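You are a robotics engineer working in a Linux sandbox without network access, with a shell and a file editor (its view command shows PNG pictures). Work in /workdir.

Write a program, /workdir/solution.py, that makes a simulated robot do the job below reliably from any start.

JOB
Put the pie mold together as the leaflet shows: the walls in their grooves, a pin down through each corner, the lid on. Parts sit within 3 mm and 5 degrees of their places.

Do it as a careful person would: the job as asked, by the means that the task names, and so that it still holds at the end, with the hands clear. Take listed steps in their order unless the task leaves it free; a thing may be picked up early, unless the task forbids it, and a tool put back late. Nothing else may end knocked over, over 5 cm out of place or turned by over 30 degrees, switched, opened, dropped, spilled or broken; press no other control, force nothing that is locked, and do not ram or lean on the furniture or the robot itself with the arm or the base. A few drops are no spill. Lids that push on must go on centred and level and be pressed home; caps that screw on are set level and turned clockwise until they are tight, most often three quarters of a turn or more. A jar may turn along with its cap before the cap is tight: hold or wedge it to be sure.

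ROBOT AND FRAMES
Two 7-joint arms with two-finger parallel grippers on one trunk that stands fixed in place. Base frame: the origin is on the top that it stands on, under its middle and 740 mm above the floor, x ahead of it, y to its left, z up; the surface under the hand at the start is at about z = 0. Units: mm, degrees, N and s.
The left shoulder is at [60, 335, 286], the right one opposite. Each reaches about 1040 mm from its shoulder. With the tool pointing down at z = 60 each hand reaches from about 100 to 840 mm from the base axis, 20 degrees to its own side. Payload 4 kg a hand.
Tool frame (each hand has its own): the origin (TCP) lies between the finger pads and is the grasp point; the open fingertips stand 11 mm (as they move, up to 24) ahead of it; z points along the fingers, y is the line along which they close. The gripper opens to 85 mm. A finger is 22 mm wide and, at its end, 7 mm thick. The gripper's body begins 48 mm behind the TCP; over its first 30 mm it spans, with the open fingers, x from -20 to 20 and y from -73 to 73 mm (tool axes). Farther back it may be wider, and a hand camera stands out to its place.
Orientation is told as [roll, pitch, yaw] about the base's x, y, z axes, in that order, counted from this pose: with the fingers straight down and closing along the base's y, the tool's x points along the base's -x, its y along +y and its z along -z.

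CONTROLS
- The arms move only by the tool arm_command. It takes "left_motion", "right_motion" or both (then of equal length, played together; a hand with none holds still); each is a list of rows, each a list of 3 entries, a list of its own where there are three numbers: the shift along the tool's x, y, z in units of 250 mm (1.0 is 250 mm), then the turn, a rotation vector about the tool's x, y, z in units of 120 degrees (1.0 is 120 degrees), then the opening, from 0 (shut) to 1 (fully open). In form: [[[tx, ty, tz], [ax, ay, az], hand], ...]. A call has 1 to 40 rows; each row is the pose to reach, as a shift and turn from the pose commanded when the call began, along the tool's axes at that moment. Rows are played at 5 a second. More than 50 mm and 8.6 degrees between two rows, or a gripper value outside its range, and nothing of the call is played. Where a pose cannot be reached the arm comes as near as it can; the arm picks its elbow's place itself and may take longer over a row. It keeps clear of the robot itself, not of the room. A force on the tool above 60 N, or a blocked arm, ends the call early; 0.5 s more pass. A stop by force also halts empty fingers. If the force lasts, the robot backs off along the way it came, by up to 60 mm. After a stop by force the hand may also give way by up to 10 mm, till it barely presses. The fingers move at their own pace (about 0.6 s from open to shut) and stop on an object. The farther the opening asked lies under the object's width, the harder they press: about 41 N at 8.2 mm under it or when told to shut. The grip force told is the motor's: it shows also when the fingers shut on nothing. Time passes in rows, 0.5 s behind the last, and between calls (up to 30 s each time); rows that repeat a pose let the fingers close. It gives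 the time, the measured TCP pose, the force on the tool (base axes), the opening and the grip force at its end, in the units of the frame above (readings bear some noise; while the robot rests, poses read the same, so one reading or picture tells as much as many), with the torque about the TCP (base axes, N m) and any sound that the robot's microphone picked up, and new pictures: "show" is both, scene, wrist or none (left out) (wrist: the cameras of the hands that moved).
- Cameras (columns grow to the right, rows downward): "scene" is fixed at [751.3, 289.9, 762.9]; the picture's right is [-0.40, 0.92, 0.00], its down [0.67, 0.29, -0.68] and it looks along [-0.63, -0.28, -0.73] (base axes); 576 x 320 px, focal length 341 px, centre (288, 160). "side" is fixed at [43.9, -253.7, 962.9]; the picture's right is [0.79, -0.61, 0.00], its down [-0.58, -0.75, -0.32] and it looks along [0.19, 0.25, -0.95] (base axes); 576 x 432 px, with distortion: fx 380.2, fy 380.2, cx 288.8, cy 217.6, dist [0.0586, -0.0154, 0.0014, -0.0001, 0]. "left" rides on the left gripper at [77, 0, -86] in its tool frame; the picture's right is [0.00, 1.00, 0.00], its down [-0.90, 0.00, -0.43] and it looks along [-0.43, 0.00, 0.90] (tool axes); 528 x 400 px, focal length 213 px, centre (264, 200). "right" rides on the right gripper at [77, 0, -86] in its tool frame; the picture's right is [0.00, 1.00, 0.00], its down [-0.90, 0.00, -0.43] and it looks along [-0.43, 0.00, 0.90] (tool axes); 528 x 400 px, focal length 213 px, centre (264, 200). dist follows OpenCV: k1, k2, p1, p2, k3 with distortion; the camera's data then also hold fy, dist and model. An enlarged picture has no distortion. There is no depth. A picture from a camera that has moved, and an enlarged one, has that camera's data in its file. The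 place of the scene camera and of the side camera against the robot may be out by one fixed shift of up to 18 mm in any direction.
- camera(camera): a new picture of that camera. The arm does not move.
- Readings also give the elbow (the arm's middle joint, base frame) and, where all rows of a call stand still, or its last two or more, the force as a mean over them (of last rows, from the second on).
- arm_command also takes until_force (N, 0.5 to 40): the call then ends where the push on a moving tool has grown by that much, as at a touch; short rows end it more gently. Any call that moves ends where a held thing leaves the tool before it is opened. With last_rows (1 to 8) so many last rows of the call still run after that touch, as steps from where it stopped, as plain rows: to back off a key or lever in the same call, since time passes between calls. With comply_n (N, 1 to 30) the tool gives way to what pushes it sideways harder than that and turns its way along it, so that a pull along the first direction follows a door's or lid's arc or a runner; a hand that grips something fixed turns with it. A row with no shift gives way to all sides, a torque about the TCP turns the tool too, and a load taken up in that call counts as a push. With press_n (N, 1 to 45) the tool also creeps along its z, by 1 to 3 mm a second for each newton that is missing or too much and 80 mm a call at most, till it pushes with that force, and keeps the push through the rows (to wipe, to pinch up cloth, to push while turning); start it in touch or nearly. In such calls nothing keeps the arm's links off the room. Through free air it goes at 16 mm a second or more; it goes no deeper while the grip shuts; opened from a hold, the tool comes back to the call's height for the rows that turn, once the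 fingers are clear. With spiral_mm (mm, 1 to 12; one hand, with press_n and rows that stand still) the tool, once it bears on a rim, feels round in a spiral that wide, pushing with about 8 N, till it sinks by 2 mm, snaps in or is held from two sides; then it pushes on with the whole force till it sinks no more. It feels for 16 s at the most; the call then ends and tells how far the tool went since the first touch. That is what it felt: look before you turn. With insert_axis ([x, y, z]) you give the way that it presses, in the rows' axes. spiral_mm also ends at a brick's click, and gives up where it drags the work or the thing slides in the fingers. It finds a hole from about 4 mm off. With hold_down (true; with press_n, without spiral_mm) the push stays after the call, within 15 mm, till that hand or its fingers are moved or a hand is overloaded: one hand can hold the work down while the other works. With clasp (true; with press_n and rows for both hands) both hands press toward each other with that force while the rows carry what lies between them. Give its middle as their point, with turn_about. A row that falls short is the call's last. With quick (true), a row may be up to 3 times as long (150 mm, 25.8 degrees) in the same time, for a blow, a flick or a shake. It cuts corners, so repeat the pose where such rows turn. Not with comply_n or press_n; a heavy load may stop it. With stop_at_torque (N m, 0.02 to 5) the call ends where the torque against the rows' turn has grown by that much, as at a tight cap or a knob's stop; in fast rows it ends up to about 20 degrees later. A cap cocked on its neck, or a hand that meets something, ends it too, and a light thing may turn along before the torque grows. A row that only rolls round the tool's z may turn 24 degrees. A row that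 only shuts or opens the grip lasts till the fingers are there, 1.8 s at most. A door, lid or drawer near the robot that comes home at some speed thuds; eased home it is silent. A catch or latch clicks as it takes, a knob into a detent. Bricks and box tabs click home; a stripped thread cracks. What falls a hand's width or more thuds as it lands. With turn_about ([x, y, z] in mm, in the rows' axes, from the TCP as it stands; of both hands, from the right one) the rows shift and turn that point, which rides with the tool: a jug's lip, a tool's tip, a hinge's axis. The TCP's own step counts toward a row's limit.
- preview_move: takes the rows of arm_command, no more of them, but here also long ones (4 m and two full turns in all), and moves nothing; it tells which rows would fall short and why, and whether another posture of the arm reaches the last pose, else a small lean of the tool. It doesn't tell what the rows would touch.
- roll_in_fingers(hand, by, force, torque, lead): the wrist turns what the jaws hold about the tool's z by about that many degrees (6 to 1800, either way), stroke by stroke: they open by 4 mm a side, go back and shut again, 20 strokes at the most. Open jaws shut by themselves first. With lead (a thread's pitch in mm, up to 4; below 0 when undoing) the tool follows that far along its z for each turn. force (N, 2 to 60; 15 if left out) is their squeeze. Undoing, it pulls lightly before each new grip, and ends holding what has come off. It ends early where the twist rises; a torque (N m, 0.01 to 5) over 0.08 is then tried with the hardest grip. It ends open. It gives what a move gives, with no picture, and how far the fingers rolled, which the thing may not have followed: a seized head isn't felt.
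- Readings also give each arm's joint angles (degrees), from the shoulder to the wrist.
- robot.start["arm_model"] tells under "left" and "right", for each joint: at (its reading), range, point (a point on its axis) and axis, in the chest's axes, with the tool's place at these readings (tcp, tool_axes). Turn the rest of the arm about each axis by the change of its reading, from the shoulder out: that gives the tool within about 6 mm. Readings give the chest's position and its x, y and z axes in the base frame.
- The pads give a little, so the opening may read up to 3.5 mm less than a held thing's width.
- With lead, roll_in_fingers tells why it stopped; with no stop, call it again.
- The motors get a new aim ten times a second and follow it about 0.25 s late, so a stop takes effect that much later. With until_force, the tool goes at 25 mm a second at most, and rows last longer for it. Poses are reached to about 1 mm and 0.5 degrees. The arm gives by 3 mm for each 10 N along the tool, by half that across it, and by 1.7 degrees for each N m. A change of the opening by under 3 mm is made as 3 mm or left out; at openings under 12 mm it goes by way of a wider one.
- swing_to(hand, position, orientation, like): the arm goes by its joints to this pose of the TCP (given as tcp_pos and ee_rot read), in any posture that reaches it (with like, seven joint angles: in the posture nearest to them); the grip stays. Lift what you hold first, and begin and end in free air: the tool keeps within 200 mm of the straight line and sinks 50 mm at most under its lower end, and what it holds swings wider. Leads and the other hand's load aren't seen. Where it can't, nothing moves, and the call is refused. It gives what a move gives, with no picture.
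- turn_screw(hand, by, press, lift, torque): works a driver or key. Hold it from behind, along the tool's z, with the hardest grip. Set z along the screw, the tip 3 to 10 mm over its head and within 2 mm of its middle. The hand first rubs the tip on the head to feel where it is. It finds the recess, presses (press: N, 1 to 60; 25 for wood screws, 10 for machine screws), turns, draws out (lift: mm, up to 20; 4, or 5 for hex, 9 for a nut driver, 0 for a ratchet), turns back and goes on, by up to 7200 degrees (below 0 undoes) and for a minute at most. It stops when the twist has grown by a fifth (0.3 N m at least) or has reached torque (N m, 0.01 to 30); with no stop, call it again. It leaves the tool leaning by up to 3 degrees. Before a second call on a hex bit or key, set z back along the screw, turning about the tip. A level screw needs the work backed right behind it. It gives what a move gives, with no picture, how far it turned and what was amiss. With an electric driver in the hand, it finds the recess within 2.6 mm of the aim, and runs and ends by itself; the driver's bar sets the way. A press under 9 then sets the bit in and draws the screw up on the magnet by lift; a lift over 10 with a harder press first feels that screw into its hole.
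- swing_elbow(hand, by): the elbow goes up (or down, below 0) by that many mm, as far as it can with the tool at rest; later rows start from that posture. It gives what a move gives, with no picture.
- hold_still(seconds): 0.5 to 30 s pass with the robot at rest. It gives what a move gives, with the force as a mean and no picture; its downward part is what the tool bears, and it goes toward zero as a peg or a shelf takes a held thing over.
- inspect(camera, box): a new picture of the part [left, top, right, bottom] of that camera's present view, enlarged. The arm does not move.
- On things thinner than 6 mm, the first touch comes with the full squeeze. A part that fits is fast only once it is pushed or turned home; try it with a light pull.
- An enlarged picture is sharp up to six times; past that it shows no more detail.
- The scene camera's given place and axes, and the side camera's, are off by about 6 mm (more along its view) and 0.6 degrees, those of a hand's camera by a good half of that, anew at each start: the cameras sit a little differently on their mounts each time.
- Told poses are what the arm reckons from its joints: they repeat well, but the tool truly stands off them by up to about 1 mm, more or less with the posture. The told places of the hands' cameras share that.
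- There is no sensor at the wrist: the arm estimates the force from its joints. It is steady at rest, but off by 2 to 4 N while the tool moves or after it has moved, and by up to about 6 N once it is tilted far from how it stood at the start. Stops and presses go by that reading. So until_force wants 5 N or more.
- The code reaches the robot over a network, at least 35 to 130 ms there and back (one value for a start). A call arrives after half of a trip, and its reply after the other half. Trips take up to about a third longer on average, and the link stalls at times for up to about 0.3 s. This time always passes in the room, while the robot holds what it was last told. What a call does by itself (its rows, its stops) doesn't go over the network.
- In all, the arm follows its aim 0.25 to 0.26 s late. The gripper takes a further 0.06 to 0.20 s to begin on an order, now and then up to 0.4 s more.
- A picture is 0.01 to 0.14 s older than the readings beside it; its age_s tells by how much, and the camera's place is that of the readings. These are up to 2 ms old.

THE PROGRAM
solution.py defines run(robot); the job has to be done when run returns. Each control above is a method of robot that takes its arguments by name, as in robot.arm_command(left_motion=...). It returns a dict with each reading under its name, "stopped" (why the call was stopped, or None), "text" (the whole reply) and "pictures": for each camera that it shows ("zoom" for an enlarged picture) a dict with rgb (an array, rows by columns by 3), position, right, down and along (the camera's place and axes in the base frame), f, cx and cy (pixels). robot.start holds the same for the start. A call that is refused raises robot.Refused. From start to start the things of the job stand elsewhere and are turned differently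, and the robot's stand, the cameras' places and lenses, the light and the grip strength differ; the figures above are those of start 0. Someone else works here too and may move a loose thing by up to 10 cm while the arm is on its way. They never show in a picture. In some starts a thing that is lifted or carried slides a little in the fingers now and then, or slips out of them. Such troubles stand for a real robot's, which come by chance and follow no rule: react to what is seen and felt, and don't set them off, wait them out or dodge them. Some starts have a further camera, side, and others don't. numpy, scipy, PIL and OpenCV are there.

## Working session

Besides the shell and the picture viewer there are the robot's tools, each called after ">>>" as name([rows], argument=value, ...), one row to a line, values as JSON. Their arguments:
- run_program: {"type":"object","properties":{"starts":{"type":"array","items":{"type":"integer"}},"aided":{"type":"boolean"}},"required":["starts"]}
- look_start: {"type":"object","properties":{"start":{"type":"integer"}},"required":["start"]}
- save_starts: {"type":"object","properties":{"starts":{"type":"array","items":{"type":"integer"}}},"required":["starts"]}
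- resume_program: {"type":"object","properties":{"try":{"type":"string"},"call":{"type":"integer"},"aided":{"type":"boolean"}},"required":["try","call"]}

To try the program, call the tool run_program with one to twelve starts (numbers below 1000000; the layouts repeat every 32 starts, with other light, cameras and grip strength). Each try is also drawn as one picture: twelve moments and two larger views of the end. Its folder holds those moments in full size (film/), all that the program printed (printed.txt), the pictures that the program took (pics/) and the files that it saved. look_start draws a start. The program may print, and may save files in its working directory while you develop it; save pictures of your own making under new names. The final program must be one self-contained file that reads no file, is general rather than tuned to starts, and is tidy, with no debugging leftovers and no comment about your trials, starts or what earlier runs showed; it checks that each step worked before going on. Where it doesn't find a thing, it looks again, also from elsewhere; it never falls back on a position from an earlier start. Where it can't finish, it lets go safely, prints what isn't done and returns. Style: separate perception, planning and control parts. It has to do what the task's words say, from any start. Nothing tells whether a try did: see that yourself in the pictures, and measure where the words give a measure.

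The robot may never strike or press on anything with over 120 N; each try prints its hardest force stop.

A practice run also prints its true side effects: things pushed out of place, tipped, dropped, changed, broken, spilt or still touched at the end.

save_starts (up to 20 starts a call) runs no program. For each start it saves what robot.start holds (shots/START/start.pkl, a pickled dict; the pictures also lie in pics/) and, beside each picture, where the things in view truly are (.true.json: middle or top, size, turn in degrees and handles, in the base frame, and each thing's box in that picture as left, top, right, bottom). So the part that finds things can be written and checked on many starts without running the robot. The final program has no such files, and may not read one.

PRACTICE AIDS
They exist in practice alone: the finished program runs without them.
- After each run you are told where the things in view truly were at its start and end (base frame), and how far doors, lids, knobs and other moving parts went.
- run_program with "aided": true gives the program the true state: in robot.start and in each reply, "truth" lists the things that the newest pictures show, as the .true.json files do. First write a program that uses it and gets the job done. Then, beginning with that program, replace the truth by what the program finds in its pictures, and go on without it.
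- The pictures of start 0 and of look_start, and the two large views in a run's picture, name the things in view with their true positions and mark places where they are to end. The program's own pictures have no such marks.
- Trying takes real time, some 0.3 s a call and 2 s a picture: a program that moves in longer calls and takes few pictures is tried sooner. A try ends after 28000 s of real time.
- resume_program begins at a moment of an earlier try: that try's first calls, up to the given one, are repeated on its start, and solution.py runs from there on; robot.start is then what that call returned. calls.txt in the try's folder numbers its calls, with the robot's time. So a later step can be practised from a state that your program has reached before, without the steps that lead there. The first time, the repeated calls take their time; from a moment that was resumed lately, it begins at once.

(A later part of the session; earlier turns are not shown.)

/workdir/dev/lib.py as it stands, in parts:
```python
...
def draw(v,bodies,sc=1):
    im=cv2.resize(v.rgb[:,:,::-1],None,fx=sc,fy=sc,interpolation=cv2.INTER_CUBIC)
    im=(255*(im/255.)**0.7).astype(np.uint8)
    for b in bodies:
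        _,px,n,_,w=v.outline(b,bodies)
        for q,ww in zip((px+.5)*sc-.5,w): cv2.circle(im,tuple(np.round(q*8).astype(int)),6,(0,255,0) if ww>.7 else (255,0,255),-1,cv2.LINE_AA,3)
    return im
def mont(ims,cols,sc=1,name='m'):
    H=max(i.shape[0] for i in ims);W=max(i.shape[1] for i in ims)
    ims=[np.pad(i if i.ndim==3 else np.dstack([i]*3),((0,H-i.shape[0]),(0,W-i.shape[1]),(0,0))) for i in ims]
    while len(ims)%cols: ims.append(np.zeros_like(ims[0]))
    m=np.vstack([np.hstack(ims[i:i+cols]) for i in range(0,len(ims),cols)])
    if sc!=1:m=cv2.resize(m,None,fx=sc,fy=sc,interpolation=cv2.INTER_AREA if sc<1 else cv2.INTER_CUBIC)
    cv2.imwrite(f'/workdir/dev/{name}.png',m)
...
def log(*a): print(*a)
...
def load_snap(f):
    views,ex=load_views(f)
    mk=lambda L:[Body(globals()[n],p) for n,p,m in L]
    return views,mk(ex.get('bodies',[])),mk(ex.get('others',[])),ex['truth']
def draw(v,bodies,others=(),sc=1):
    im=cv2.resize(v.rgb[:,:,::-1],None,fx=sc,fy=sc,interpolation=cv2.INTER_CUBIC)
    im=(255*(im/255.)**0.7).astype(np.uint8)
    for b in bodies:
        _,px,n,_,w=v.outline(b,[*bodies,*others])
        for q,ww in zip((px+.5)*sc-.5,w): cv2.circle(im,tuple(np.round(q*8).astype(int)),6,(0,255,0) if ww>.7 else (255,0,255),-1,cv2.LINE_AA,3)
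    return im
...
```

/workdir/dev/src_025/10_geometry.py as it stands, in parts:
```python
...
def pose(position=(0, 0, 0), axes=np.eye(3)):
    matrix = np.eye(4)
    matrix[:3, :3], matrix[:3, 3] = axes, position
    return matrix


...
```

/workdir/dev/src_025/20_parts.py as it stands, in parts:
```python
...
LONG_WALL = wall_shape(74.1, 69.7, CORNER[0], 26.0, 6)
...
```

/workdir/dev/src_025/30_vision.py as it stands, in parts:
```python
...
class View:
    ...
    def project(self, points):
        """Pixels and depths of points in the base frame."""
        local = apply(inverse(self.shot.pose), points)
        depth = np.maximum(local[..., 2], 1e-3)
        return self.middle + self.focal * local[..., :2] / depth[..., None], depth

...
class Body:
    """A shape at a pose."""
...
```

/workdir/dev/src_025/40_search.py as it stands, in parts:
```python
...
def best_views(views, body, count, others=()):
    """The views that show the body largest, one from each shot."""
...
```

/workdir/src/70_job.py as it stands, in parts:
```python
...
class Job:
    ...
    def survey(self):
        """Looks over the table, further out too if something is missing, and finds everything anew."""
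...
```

View /workdir/dev/m.png

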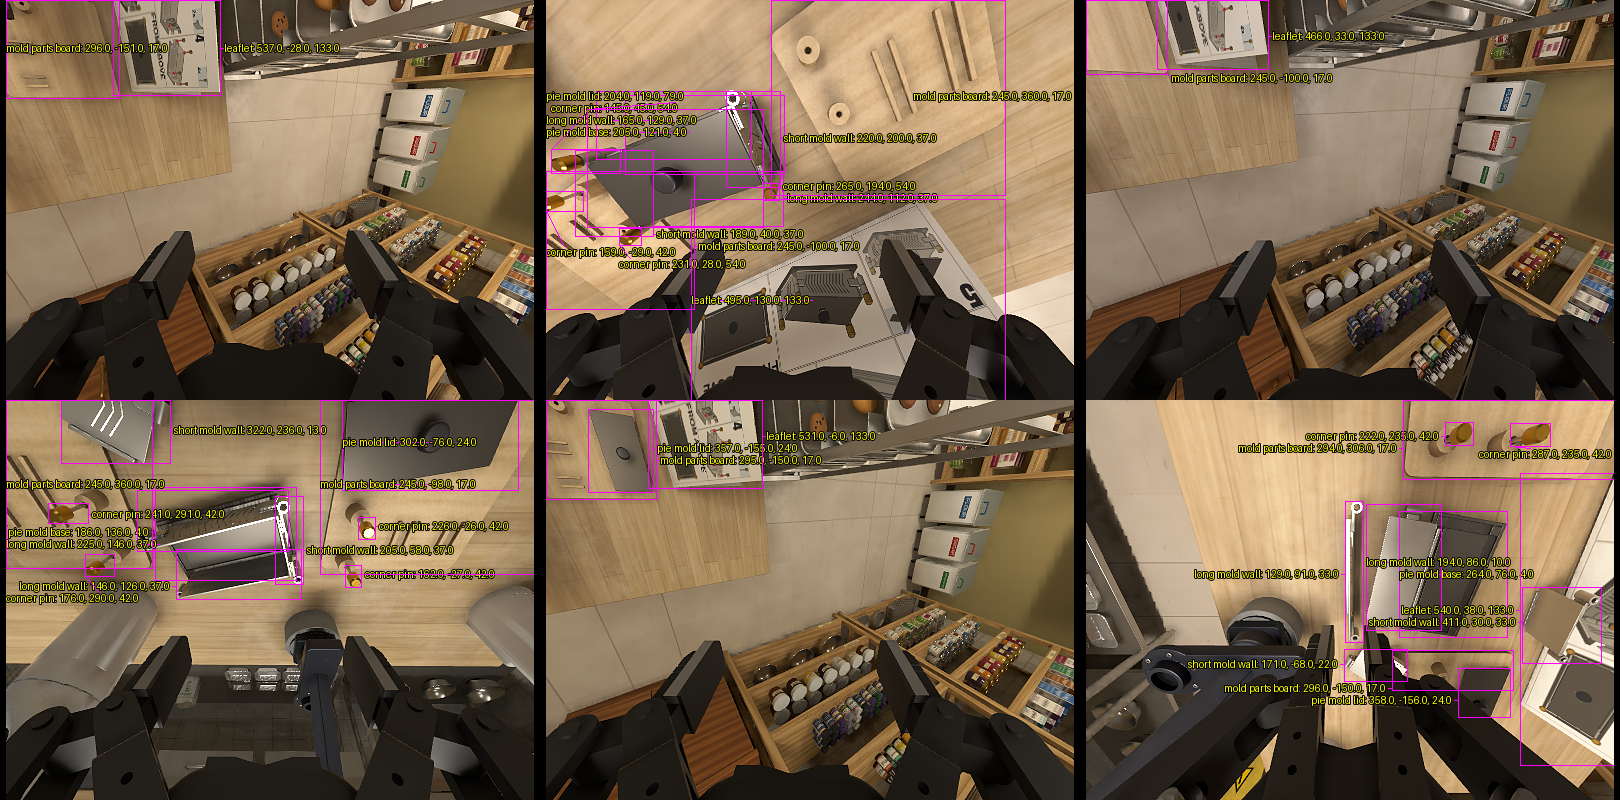

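```bash
cd /workdir && n=$(grep "DROP pin" runs/026_start69/log.txt | head -1 | awk '{print $1}'); W=420 dev/L 69 $n $((n+330)) | grep -E "DROP|find \['pin|sits pin|fit|refresh|SETB|grip" | head -30; echo;  n=$(grep "DROP pin" runs/026_start79/log.txt | head -1 | awk '{print $1}'); W=420 dev/L 79 $n $((n+500)) | grep -E "DROP|find \['pin|sits pin|fit|refresh|SETB|grip" | head -30
```

```text
568 DROP pin left [194.5 37.3 181.3]
632 sits pin 0.45 [177.7 213.3 38.3] yaw=-161.3 lean=1.6 <[1.7 -77.7 -3.7] 0 t2> [-0.1 0.8] -16.0
632 find ['pin 0.76 [240.9 292.4 42.] yaw=-0.1 lean=1.1 <[-0.1 1.4 -0.] 0 t2>', 'pin 0.75 [233.7 29.6 52.5] yaw=-0.1 lean=3.4 <[2.7 1.6 -1.5] 0 t0>', 'pin 0.66 [175.4 292.5 42.1] yaw=-0.0 lean=3.1 <[-0.6 1.5 0.1] 0 t2>']
632 sits pin 0.75 [233.7 29.6 52.5] yaw=-0.1 lean=3.4 <[2.7 1.6 -1.5] 0 t0> [2.1 -0.4] -2.3
632 fit pin 0.76 [240.9 292.4 42.] yaw=-0.1 lean=1.1 <[-0.1 1.4 -0.] 0 t2> left 5.3
640 refresh pin 1.00 [240.7 291.7 42.] yaw=0.1 lean=1.5 <[-0.3 0.7 0.] 0 t2>
652 grip left 13.7 [2.4 1.3 1.8]
691 sits pin 0.51 [178.6 213.1 37.9] yaw=-161.3 lean=2.0 <[2.6 -77.9 -4.1] 0 t2> [0.7 0.5] -16.6
691 sits pin 0.69 [231.4 29.6 53.8] yaw=-11.3 lean=0.5 <[0.4 1.6 -0.2] 0 t0> [-0.3 -0.4] -1.0
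691 sits pin 0.74 [265. 194.4 54.2] yaw=48.7 lean=1.0 <[-0. 0.4 0.2] 0 t0> [0.2 -0.8] -0.2
691 fit pin 0.66 [175.4 292.5 42.1] yaw=-0.0 lean=3.1 <[-0.6 1.5 0.1] 0 t2> right 6.8
702 refresh pin 1.00 [176.7 290.6 42.] yaw=1.0 lean=3.2 <[0.7 -0.4 0.] 0 t2>
712 grip right 13.7 [-1.1 1.6 0.]
760 sits pin 0.42 [179.4 211.5 38.] yaw=-161.4 lean=1.3 <[3.4 -79.5 -4.] 0 t3> [-0. -0.5] -16.4
760 sits pin 0.63 [233.2 29.1 54.9] yaw=-11.4 lean=1.4 <[1.2 1.1 0.9] 0 t0> [0.2 -0.3] -0.8
760 sits pin 0.71 [266.2 194.3 54.7] yaw=48.6 lean=1.4 <[1.2 0.3 0.7] 0 t0> [0. -0.3] -0.6
760 sits pin 0.66 [146.3 47.4 54.5] yaw=48.6 lean=0.9 <[1.3 0.4 0.5] 0 t0> [0. 0.6] -0.2
760 fit lid 0.77 [307.6 -105.1 24.] yaw=90.0 lean=0.1 <[0.6 -0.1 -0.] 0 t0> right 1.7
769 refresh lid 0.72 [307.3 -105.4 24.2] yaw=90.0 lean=0.0 <[0.3 -0.4 0.2] -0 t0>
780 grip right 23.9 [-1.2 3.5 2.]
790 DROP lid right [205.9 119.4 149.7]
855 sits pin 0.34 [176.1 210.8 40.6] yaw=-161.1 lean=2.4 <[0.1 -80.2 -1.4] 0 t3> [-1. -0.1] -16.0
855 sits pin 0.75 [231. 28.2 55.6] yaw=-11.2 lean=1.5 <[-0. 0.2 1.6] 0 t1> [-0.4 -0.3] -0.6
855 sits pin 0.65 [264. 193.7 56.8] yaw=48.9 lean=1.4 <[-1. -0.3 2.8] 0 t0> [0.1 -0.1] -1.0
855 sits pin 0.72 [145. 45.4 55.6] yaw=48.8 lean=4.2 <[0. 0.4 1.6] 0 t5> [0.5 -0.2] 0.6
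855 fit lid 0.38 [271.4 299.3 15.5] yaw=0.1 lean=1.9 <[67.4 180.3 -63.5] -79 t0> right 5.2
867 refresh lid 0.32 [272. 297.9 17.] yaw=0.1 lean=2.9 <[68. 178.9 -62.] -79 t0>
867 SETBACK a lid is not where it seemed

517 DROP pin right [268.7 55.6 199.]
583 find ['pin 0.83 [239.9 302.8 42.3] yaw=0.0 lean=4.5 <[-0.1 -0.2 0.3] 0 t5>', 'pin 0.60 [174.1 302.7 42.3] yaw=0.2 lean=4.3 <[-0.9 -1.3 0.3] 0 t5>', 'pin 0.56 [277.7 43. 8.3] yaw=-31.8 lean=87.6 <[-0.3 -1. 1.3] 0 t90>', 'pin 0.49 [168.8 -28.7 49.7] yaw=-0.0 lean=9.4 <[7.8 0.3 7.7] 0 t2>']
583 fit pin 0.56 [277.7 43. 8.3] yaw=-31.8 lean=87.6 <[-0.3 -1. 1.3] 0 t90> left 6.3
591 refresh pin 1.00 [278.5 43.6 6.6] yaw=-101.4 lean=90.0 <[0.5 -0.4 -0.4] 0 t90>
604 grip left 13.1 [-1.7 -0.5 0.]
644 sits pin 0.71 [246.1 225.7 53.7] yaw=-142.6 lean=0.9 <[0.1 -0.3 -0.3] 0 t0> [0.5 -0.1] -0.1
644 fit pin 0.49 [168.8 -28.7 49.7] yaw=-0.0 lean=9.4 <[7.8 0.3 7.7] 0 t2> left 5.1
653 refresh pin 1.00 [159.7 -29.9 42.5] yaw=-0.5 lean=3.5 <[-1.3 -0.9 0.5] 0 t2>
663 grip left 13.6 [-1.5 0. 2.2]
701 sits pin 0.72 [245.9 225.5 54.1] yaw=-142.5 lean=1.0 <[-0.1 -0.5 0.1] 0 t0> [0.6 -0.1] -0.8
701 sits pin 0.73 [179.9 46.4 55.1] yaw=7.5 lean=0.9 <[0.9 0.4 1.1] 0 t0> [0.4 -0.7] -0.5
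701 fit pin 0.83 [239.9 302.8 42.3] yaw=0.0 lean=4.5 <[-0.1 -0.2 0.3] 0 t5> right 6.0
712 refresh pin 1.00 [240.4 303. 41.9] yaw=-0.7 lean=5.0 <[0.4 0. -0.1] 0 t5>
725 grip right 13.6 [2.7 -0.5 1.3]
761 sits pin 0.72 [246.5 225. 54.4] yaw=-143.0 lean=0.6 <[0.5 -1. 0.4] 0 t0> [0.3 0.3] -0.8
761 sits pin 0.70 [179.1 46.3 54.8] yaw=7.0 lean=1.6 <[0.1 0.3 0.8] 0 t1> [0.2 -0.3] -0.2
761 sits pin 0.69 [266.6 57.5 53.1] yaw=37.0 lean=1.1 <[-0.4 -0.5 -0.9] 0 t1> [-0.2 0.] -1.2
761 fit pin 0.60 [174.1 302.7 42.3] yaw=0.2 lean=4.3 <[-0.9 -0.3 0.3] 0 t5> right 6.4
769 refresh pin 1.00 [175. 303.3 41.9] yaw=0.9 lean=4.8 <[0. 0.3 -0.1] 0 t5>
780 grip right 13.6 [1.5 0. 0.9]
785 DROP pin right [173.5 273.3 180.9]
851 sits pin 0.71 [177.8 46.6 54.8] yaw=37.4 lean=0.8 <[-1.2 0.6 0.8] 0 t1> [-0.3 -0.3] -0.2
851 sits pin 0.69 [244.5 225.4 55.9] yaw=-172.6 lean=1.2 <[-1.5 -0.6 1.9] 0 t0> [0.3 0.1] -0.2
851 sits pin 0.42 [156.8 213.1 39.1] yaw=-142.6 lean=2.2 <[-18.2 -88.9 -2.9] 0 t4> [0.4 -0.9] -16.5
851 find ['pin 0.75 [267.9 55.7 53.8] yaw=0.1 lean=3.0 <[0.9 -2.3 -0.2] 0 t1>']
851 sits pin 0.75 [267.9 55.7 53.8] yaw=0.1 lean=3.0 <[0.9 -2.3 -0.2] 0 t1> [2. -2.6] -1.8
851 fit lid 0.72 [306.2 -105.5 24.5] yaw=89.9 lean=0.5 <[-0.8 -0.5 0.5] -0 t0> left 2.3
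861 refresh lid 0.78 [307. -105.4 23.4] yaw=90.2 lean=0.3 <[-0. -0.4 -0.6] 0 t0>
870 grip left 23.7 [-1.4 -0.5 2.1]
873 DROP lid left [252.8 32.6 145.7]
```

```bash
cd /workdir && W=200 dev/L 69 480 568 | grep -v -E "sits (long|short)" | tail -36; echo; W=200 dev/L 79 780 851 | grep -v -E "sits (long|short)" | head -20
```

```text
493 fit pin 0.68 [227.4 -29.4 42.] yaw=-0.3 lean=1.6 <[1.4 -0.4 0.] 0 t2> left 4.8
501 refresh pin 0.88 [226.6 -28.4 41.9] yaw=-0.5 lean=1.5 <[0.6 0.6 -0.1] 0 t2>
505 hover pin 0.84 [226. -28.9 42.] yaw=-0.7 lean=2.2 <[-0. 0.1 0.] 0 t2>
505 final pin 0.85 [225.9 -28.7 41.9] yaw=-0.9 lean=2.4 <[-0.1 0.3 -0.1] 0 t2>
508 feel False [0.4 -0.3 -0.3] [2. -1.5 1.8]
510 grip left 13.7 [2.6 -1.6 2.2]
512 load pin 0.62 [226. -28.7 41.9] yaw=-1.1 lean=2.3 <[0. 0.3 -0.1] 0 t2> [-0.5 0.1 -0.1 0.1 -0. -0.]
518 load pin 0.67 [232.3 29.1 154.] yaw=18.6 lean=0.2 <[0.3 0.1 0.] 0 t0> [-0.4 0.2 -0.1 0.1 -0. -0.]
518 point -1.8 0.1 0.52 second 0.30
520 mold 0.69 base 0.00 [205.1 121.1 4.6] yaw=78.6 lean=0.7 <[0.1 0.1 0.6] -0 t0>
522 feel False [-0.2 -0. -0.6] [0.9 -1.4 0.9]
525 bore [0.3 -0.4] 0.69
530 peck 0 [-0. -0.2 -0.6] [1.4 -0.3 1.3]
531 peck 0 [-0. -0.2 -0.] [2.4 -0.8 1.3]
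532 feel False [0.8 -1.2 2.8] [2.4 -0.7 7.5]
545 sits pin 0.70 [231.6 29.3 52.9] yaw=18.6 lean=0.6 <[0.6 1.3 -1.1] 0 t0> [-0.4 -0.3] -1.0
545 fit pin 0.46 [170.4 -29.2 46.7] yaw=-0.1 lean=11.6 <[9.4 -0.2 4.7] 0 t2> left 4.8
553 refresh pin 0.75 [165.4 -27.5 41.5] yaw=3.6 lean=6.7 <[4.4 1.5 -0.5] 0 t2>
558 hover pin 0.56 [163.3 -28.4 41.8] yaw=1.0 lean=4.3 <[2.3 0.6 -0.2] 0 t2>
558 final pin 0.62 [163.4 -28.2 41.8] yaw=2.3 lean=3.2 <[2.4 0.8 -0.2] 0 t2>
561 feel False [-0.5 -0.3 -0.5] [3.2 -0.1 1.1]
563 grip left 13.7 [3.3 -0.2 1.4]
565 load pin 0.45 [162.9 -28.7 41.8] yaw=2.1 lean=3.2 <[1.9 0.3 -0.2] 0 t2> [-0.2 0.2 -0.1 -0. 0.1 0.]
568 DROP pin left [194.5 37.3 181.3]

780 grip right 13.6 [1.5 0. 0.9]
782 load pin 0.50 [175.2 303. 41.8] yaw=1.1 lean=5.1 <[0.2 0. -0.2] 0 t5> [-0.5 0. -0.4 -0.1 0. 0.]
785 DROP pin right [173.5 273.3 180.9]
841 search mold [(np.float64(0.6085643516586581), array([211.94, 136.03, 43.96]))]
851 sits pin 0.71 [177.8 46.6 54.8] yaw=37.4 lean=0.8 <[-1.2 0.6 0.8] 0 t1> [-0.3 -0.3] -0.2
851 sits pin 0.69 [244.5 225.4 55.9] yaw=-172.6 lean=1.2 <[-1.5 -0.6 1.9] 0 t0> [0.3 0.1] -0.2
851 sits pin 0.42 [156.8 213.1 39.1] yaw=-142.6 lean=2.2 <[-18.2 -88.9 -2.9] 0 t4> [0.4 -0.9] -16.5
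851 find ['lid 0.72 [306.2 -105.5 24.5] yaw=89.9 lean=0.5 <[-0.8 -0.5 0.5] -0 t0>']
851 find ['pin 0.75 [267.9 55.7 53.8] yaw=0.1 lean=3.0 <[0.9 -2.3 -0.2] 0 t1>']
851 sits pin 0.75 [267.9 55.7 53.8] yaw=0.1 lean=3.0 <[0.9 -2.3 -0.2] 0 t1> [2. -2.6] -1.8
851 mounts [75.68 -2.42 -80.74] [79.16 0.64 -94.39]
851 fit lid 0.72 [306.2 -105.5 24.5] yaw=89.9 lean=0.5 <[-0.8 -0.5 0.5] -0 t0> left 2.3
```

```bash
cd /workdir && n=$(grep "DROP short" runs/026_start65/log.txt | tail -1 | awk '{print $1}'); W=330 dev/L 65 $((n-60)) $((n+330)) | grep -E "DROP|find \['short|fit|refresh|SETB|grip|set down" | head -20; echo;  n=$(grep "DROP long" runs/026_start76/log.txt | head -1 | awk '{print $1}'); W=320 dev/L 76 $n $((n+500)) | grep -E "DROP|find \['long|fit|refresh|SETB|grip" | head -30
```

```text
569 find ['short 0.55 [215.3 -61.2 34.9] yaw=165.7 lean=70.5 <[0.3 0.8 0.9] -0 t72>']
593 find ['short 0.56 [215.2 -61.2 34.9] yaw=165.7 lean=70.3 <[0.2 0.8 0.9] -0 t72>', 'short 0.40 [163. 90.5 36.5] yaw=-76.1 lean=3.4 <[-52. 152.5 2.5] 118 t72>']
593 fit short 0.56 [215.2 -61.2 34.9] yaw=165.7 lean=70.3 <[0.2 0.8 0.9] -0 t72> left 5.2
604 refresh short 0.70 [216.2 -61.4 34.] yaw=165.9 lean=70.8 <[1.2 0.6 0.] -0 t72>
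616 grip left 75.6 [-1.5 -0.3 -1.6]
617 DROP short left [214.1 -68.9 67.2]
683 find ['short 0.51 [226.7 -66.2 30.2] yaw=164.7 lean=76.9 <[-0.3 1.8 -0.8] -1 t76>']
707 find ['short 0.53 [226.8 -66.8 32.] yaw=166.2 lean=75.8 <[-0.2 1.2 1.] 0 t76>']
707 fit short 0.53 [226.8 -66.8 32.] yaw=166.2 lean=75.8 <[-0.2 1.2 1.] 0 t76> right 32.9
715 refresh short 0.68 [227.4 -67.2 31.2] yaw=166.1 lean=76.3 <[0.4 0.8 0.2] 0 t76>
724 grip right 66.1 [-1.3 -1. 1.]
725 set down at [363. 110. 5.] -90.00000000000003
737 fit short 0.00 [329.9 110. 13.8] yaw=-89.8 lean=89.9 <[-1.1 -0. 5.8] 0 t94> right 3.2
746 refresh short 0.68 [331. 110.5 8.2] yaw=-89.8 lean=93.9 <[0. 0.5 0.2] 0 t94>
758 grip right 75.6 [-1.4 -0.5 -1.3]
773 grip left 2.8 [-1.9 -0.1 4.2]
847 SETBACK no short wall is in reach
910 find ['short 0.38 [161.5 92.1 39.8] yaw=101.2 lean=6.8 <[-43.5 34.1 2.8] -93 t0>']
910 SETBACK no short wall is in reach

97 DROP long right [283.4 273.1 169.8]
153 find ['long 0.56 [296.5 278.7 19.6] yaw=179.5 lean=67.6 <[0.5 -1.3 -0.4] -0 t70>', 'long 0.36 [312.5 322.2 47.8] yaw=-0.5 lean=6.8 <[17.5 17.2 6.8] 180 t0>']
153 fit long 0.36 [312.5 322.2 47.8] yaw=-0.5 lean=6.8 <[17.5 17.2 6.8] 180 t0> left 2.5
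162 refresh long 0.28 [307.9 327.1 46.6] yaw=179.5 lean=156.1 <[12.9 22.1 5.6] -1 t0>
162 SETBACK a long wall is not where it seemed
216 find ['long 0.56 [296.3 278.6 19.] yaw=179.5 lean=69.1 <[0.3 -1.4 -1.] -0 t70>', 'long 0.36 [309.3 322.3 47.8] yaw=-0.5 lean=6.7 <[14.3 17.3 6.8] 180 t0>']
216 fit long 0.36 [309.3 322.3 47.8] yaw=-0.5 lean=6.7 <[14.3 17.3 6.8] 180 t0> left 2.5
225 refresh long 0.27 [306.7 327.4 46.7] yaw=179.4 lean=155.9 <[11.7 22.4 5.7] -1 t0>
225 SETBACK a long wall is not where it seemed
279 find ['long 0.57 [296.4 278.3 19.8] yaw=179.5 lean=68.8 <[0.4 -1.7 -0.2] -0 t70>', 'long 0.37 [308.1 321.9 48.7] yaw=-0.5 lean=6.7 <[13.1 16.9 7.7] 179 t0>']
279 fit long 0.37 [308.1 321.9 48.7] yaw=-0.5 lean=6.7 <[13.1 16.9 7.7] 179 t0> left 2.5
288 refresh long 0.23 [306.7 318.5 52.3] yaw=0.1 lean=2.0 <[11.7 13.5 11.3] -180 t0>
288 SETBACK a long wall is not where it seemed
342 find ['long 0.55 [296.5 278.7 19.8] yaw=179.6 lean=67.2 <[0.5 -1.3 -0.2] -0 t70>', 'long 0.36 [308. 322.4 47.6] yaw=-0.4 lean=6.8 <[13. 17.4 6.6] 180 t0>']
342 fit long 0.36 [308. 322.4 47.6] yaw=-0.4 lean=6.8 <[13. 17.4 6.6] 180 t0> left 2.5
351 refresh long 0.23 [303.6 323.9 43.7] yaw=179.4 lean=24.1 <[8.6 18.9 2.7] -1 t0>
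351 SETBACK a long wall is not where it seemed
405 find ['long 0.56 [296.2 278.3 19.5] yaw=179.6 lean=68.9 <[0.2 -1.7 -0.5] -0 t70>', 'long 0.38 [308.9 321.9 48.6] yaw=-0.6 lean=6.8 <[13.9 16.9 7.6] 179 t0>']
405 fit long 0.38 [308.9 321.9 48.6] yaw=-0.6 lean=6.8 <[13.9 16.9 7.6] 179 t0> left 2.5
414 refresh long 0.22 [308.4 315.8 53.9] yaw=179.9 lean=14.1 <[13.4 10.8 12.9] -0 t0>
414 SETBACK a long wall is not where it seemed
468 find ['long 0.56 [296.4 278.4 19.7] yaw=179.5 lean=67.9 <[0.4 -1.6 -0.3] -0 t70>', 'long 0.39 [342.2 465.5 4.9] yaw=160.2 lean=92.0 <[2.2 -0.5 -3.1] -1 t94>']
468 fit long 0.39 [342.2 465.5 4.9] yaw=160.2 lean=92.0 <[2.2 -0.5 -3.1] -1 t94> left 6.2
477 refresh long 0.63 [340.9 465.8 7.6] yaw=160.4 lean=93.4 <[0.9 -0.2 -0.4] -1 t94>
492 grip left 66.1 [-2.1 -1.6 0.4]
510 grip right 2.9 [-1.1 -0.3 -1.7]
561 fit long 0.56 [296.4 278.4 19.7] yaw=179.5 lean=67.9 <[0.4 -1.6 -0.3] -0 t70> right 6.3
569 refresh long 0.67 [295.7 281. 20.4] yaw=179.6 lean=70.3 <[-0.3 1. 0.4] -0 t70>
581 grip right 64.7 [0.2 1.6 2.1]
```

```bash
cd /workdir && cat > /tmp/v.py <<'E'
exec(open('/workdir/dev/lib.py').read())
ims=[]
for f in ['026_start66/097_inspect','026_start79/095_inspect','026_start66/099_refresh']:
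    views,b,o,T=load_snap('/workdir/runs/'+f+'.pkl')
    for v in views[:2]: ims.append(draw(v,[]))
    print([t for t in T if 'lid' in t['name']][-1])
mont(ims,3)
E
python /tmp/v.py
```

```text
{'name': 'pie mold lid', 'centre': [269.0, 95.0, 59.0], 'size': [156.0, 76.0, 32.0], 'yaw': -104.0, 'tilt': 29, 'foot_top_z': [4.0, 114.0]}
{'name': 'pie mold lid', 'centre': [213.0, 128.0, 63.0], 'size': [156.0, 76.0, 32.0], 'yaw': -82.0, 'tilt': 32, 'foot_top_z': [3.0, 122.0]}
{'name': 'pie mold lid', 'centre': [269.0, 95.0, 59.0], 'size': [156.0, 76.0, 32.0], 'yaw': -104.0, 'tilt': 29, 'foot_top_z': [4.0, 114.0]}
```

View /workdir/dev/m.png

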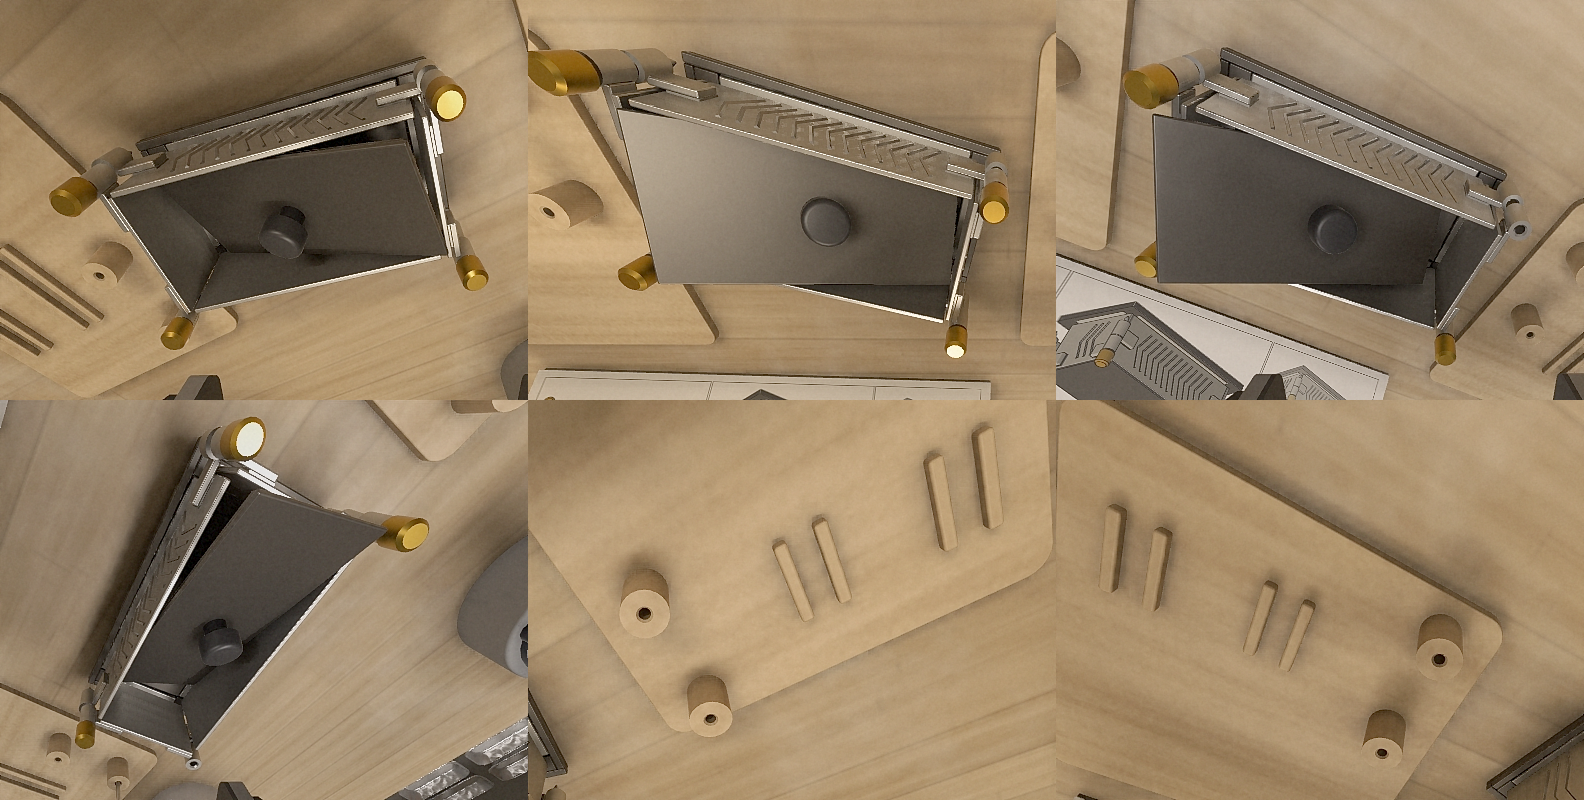

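```bash
cd /workdir && cat > /tmp/v.py <<'E'
exec(open('/workdir/dev/lib.py').read())
ims=[]
def yel(v):
    s=np.log(cv2.GaussianBlur(v.rgb.astype(np.float32),(0,0),0.8)+14)
    return s[...,0]-s[...,2]
for f,c in [('026_start65/073_survey',(322,236,13)),('025_start51/001_survey',(307,408,12)),('026_start76/%s'%sorted(glob.glob('/workdir/runs/026_start76/*survey.pkl'))[1].split('/')[-1][:-4],(341,466,8))]:
    views,b,o,T=load_snap('/workdir/runs/'+f+'.pkl')
    body=Body(LONG_WALL,pose(c))
    for v in best_views(views,body,4):
        p=v.project(np.array(c,float))[0].round().astype(int)
        def crop(im):
            im=np.pad(im,((100,100),(100,100),(0,0)));return cv2.resize(im[p[1]:p[1]+200,p[0]:p[0]+200],None,fx=1,fy=1)
        y=yel(v)
        ims+=[crop(v.rgb[:,:,::-1]),crop(np.dstack([np.clip(y*300+40,0,255).astype(np.uint8)]*3))]
    while len(ims)%8: ims.append(ims[0]*0)
mont(ims,8)
E
python /tmp/v.py
```

```text
(no output)
```

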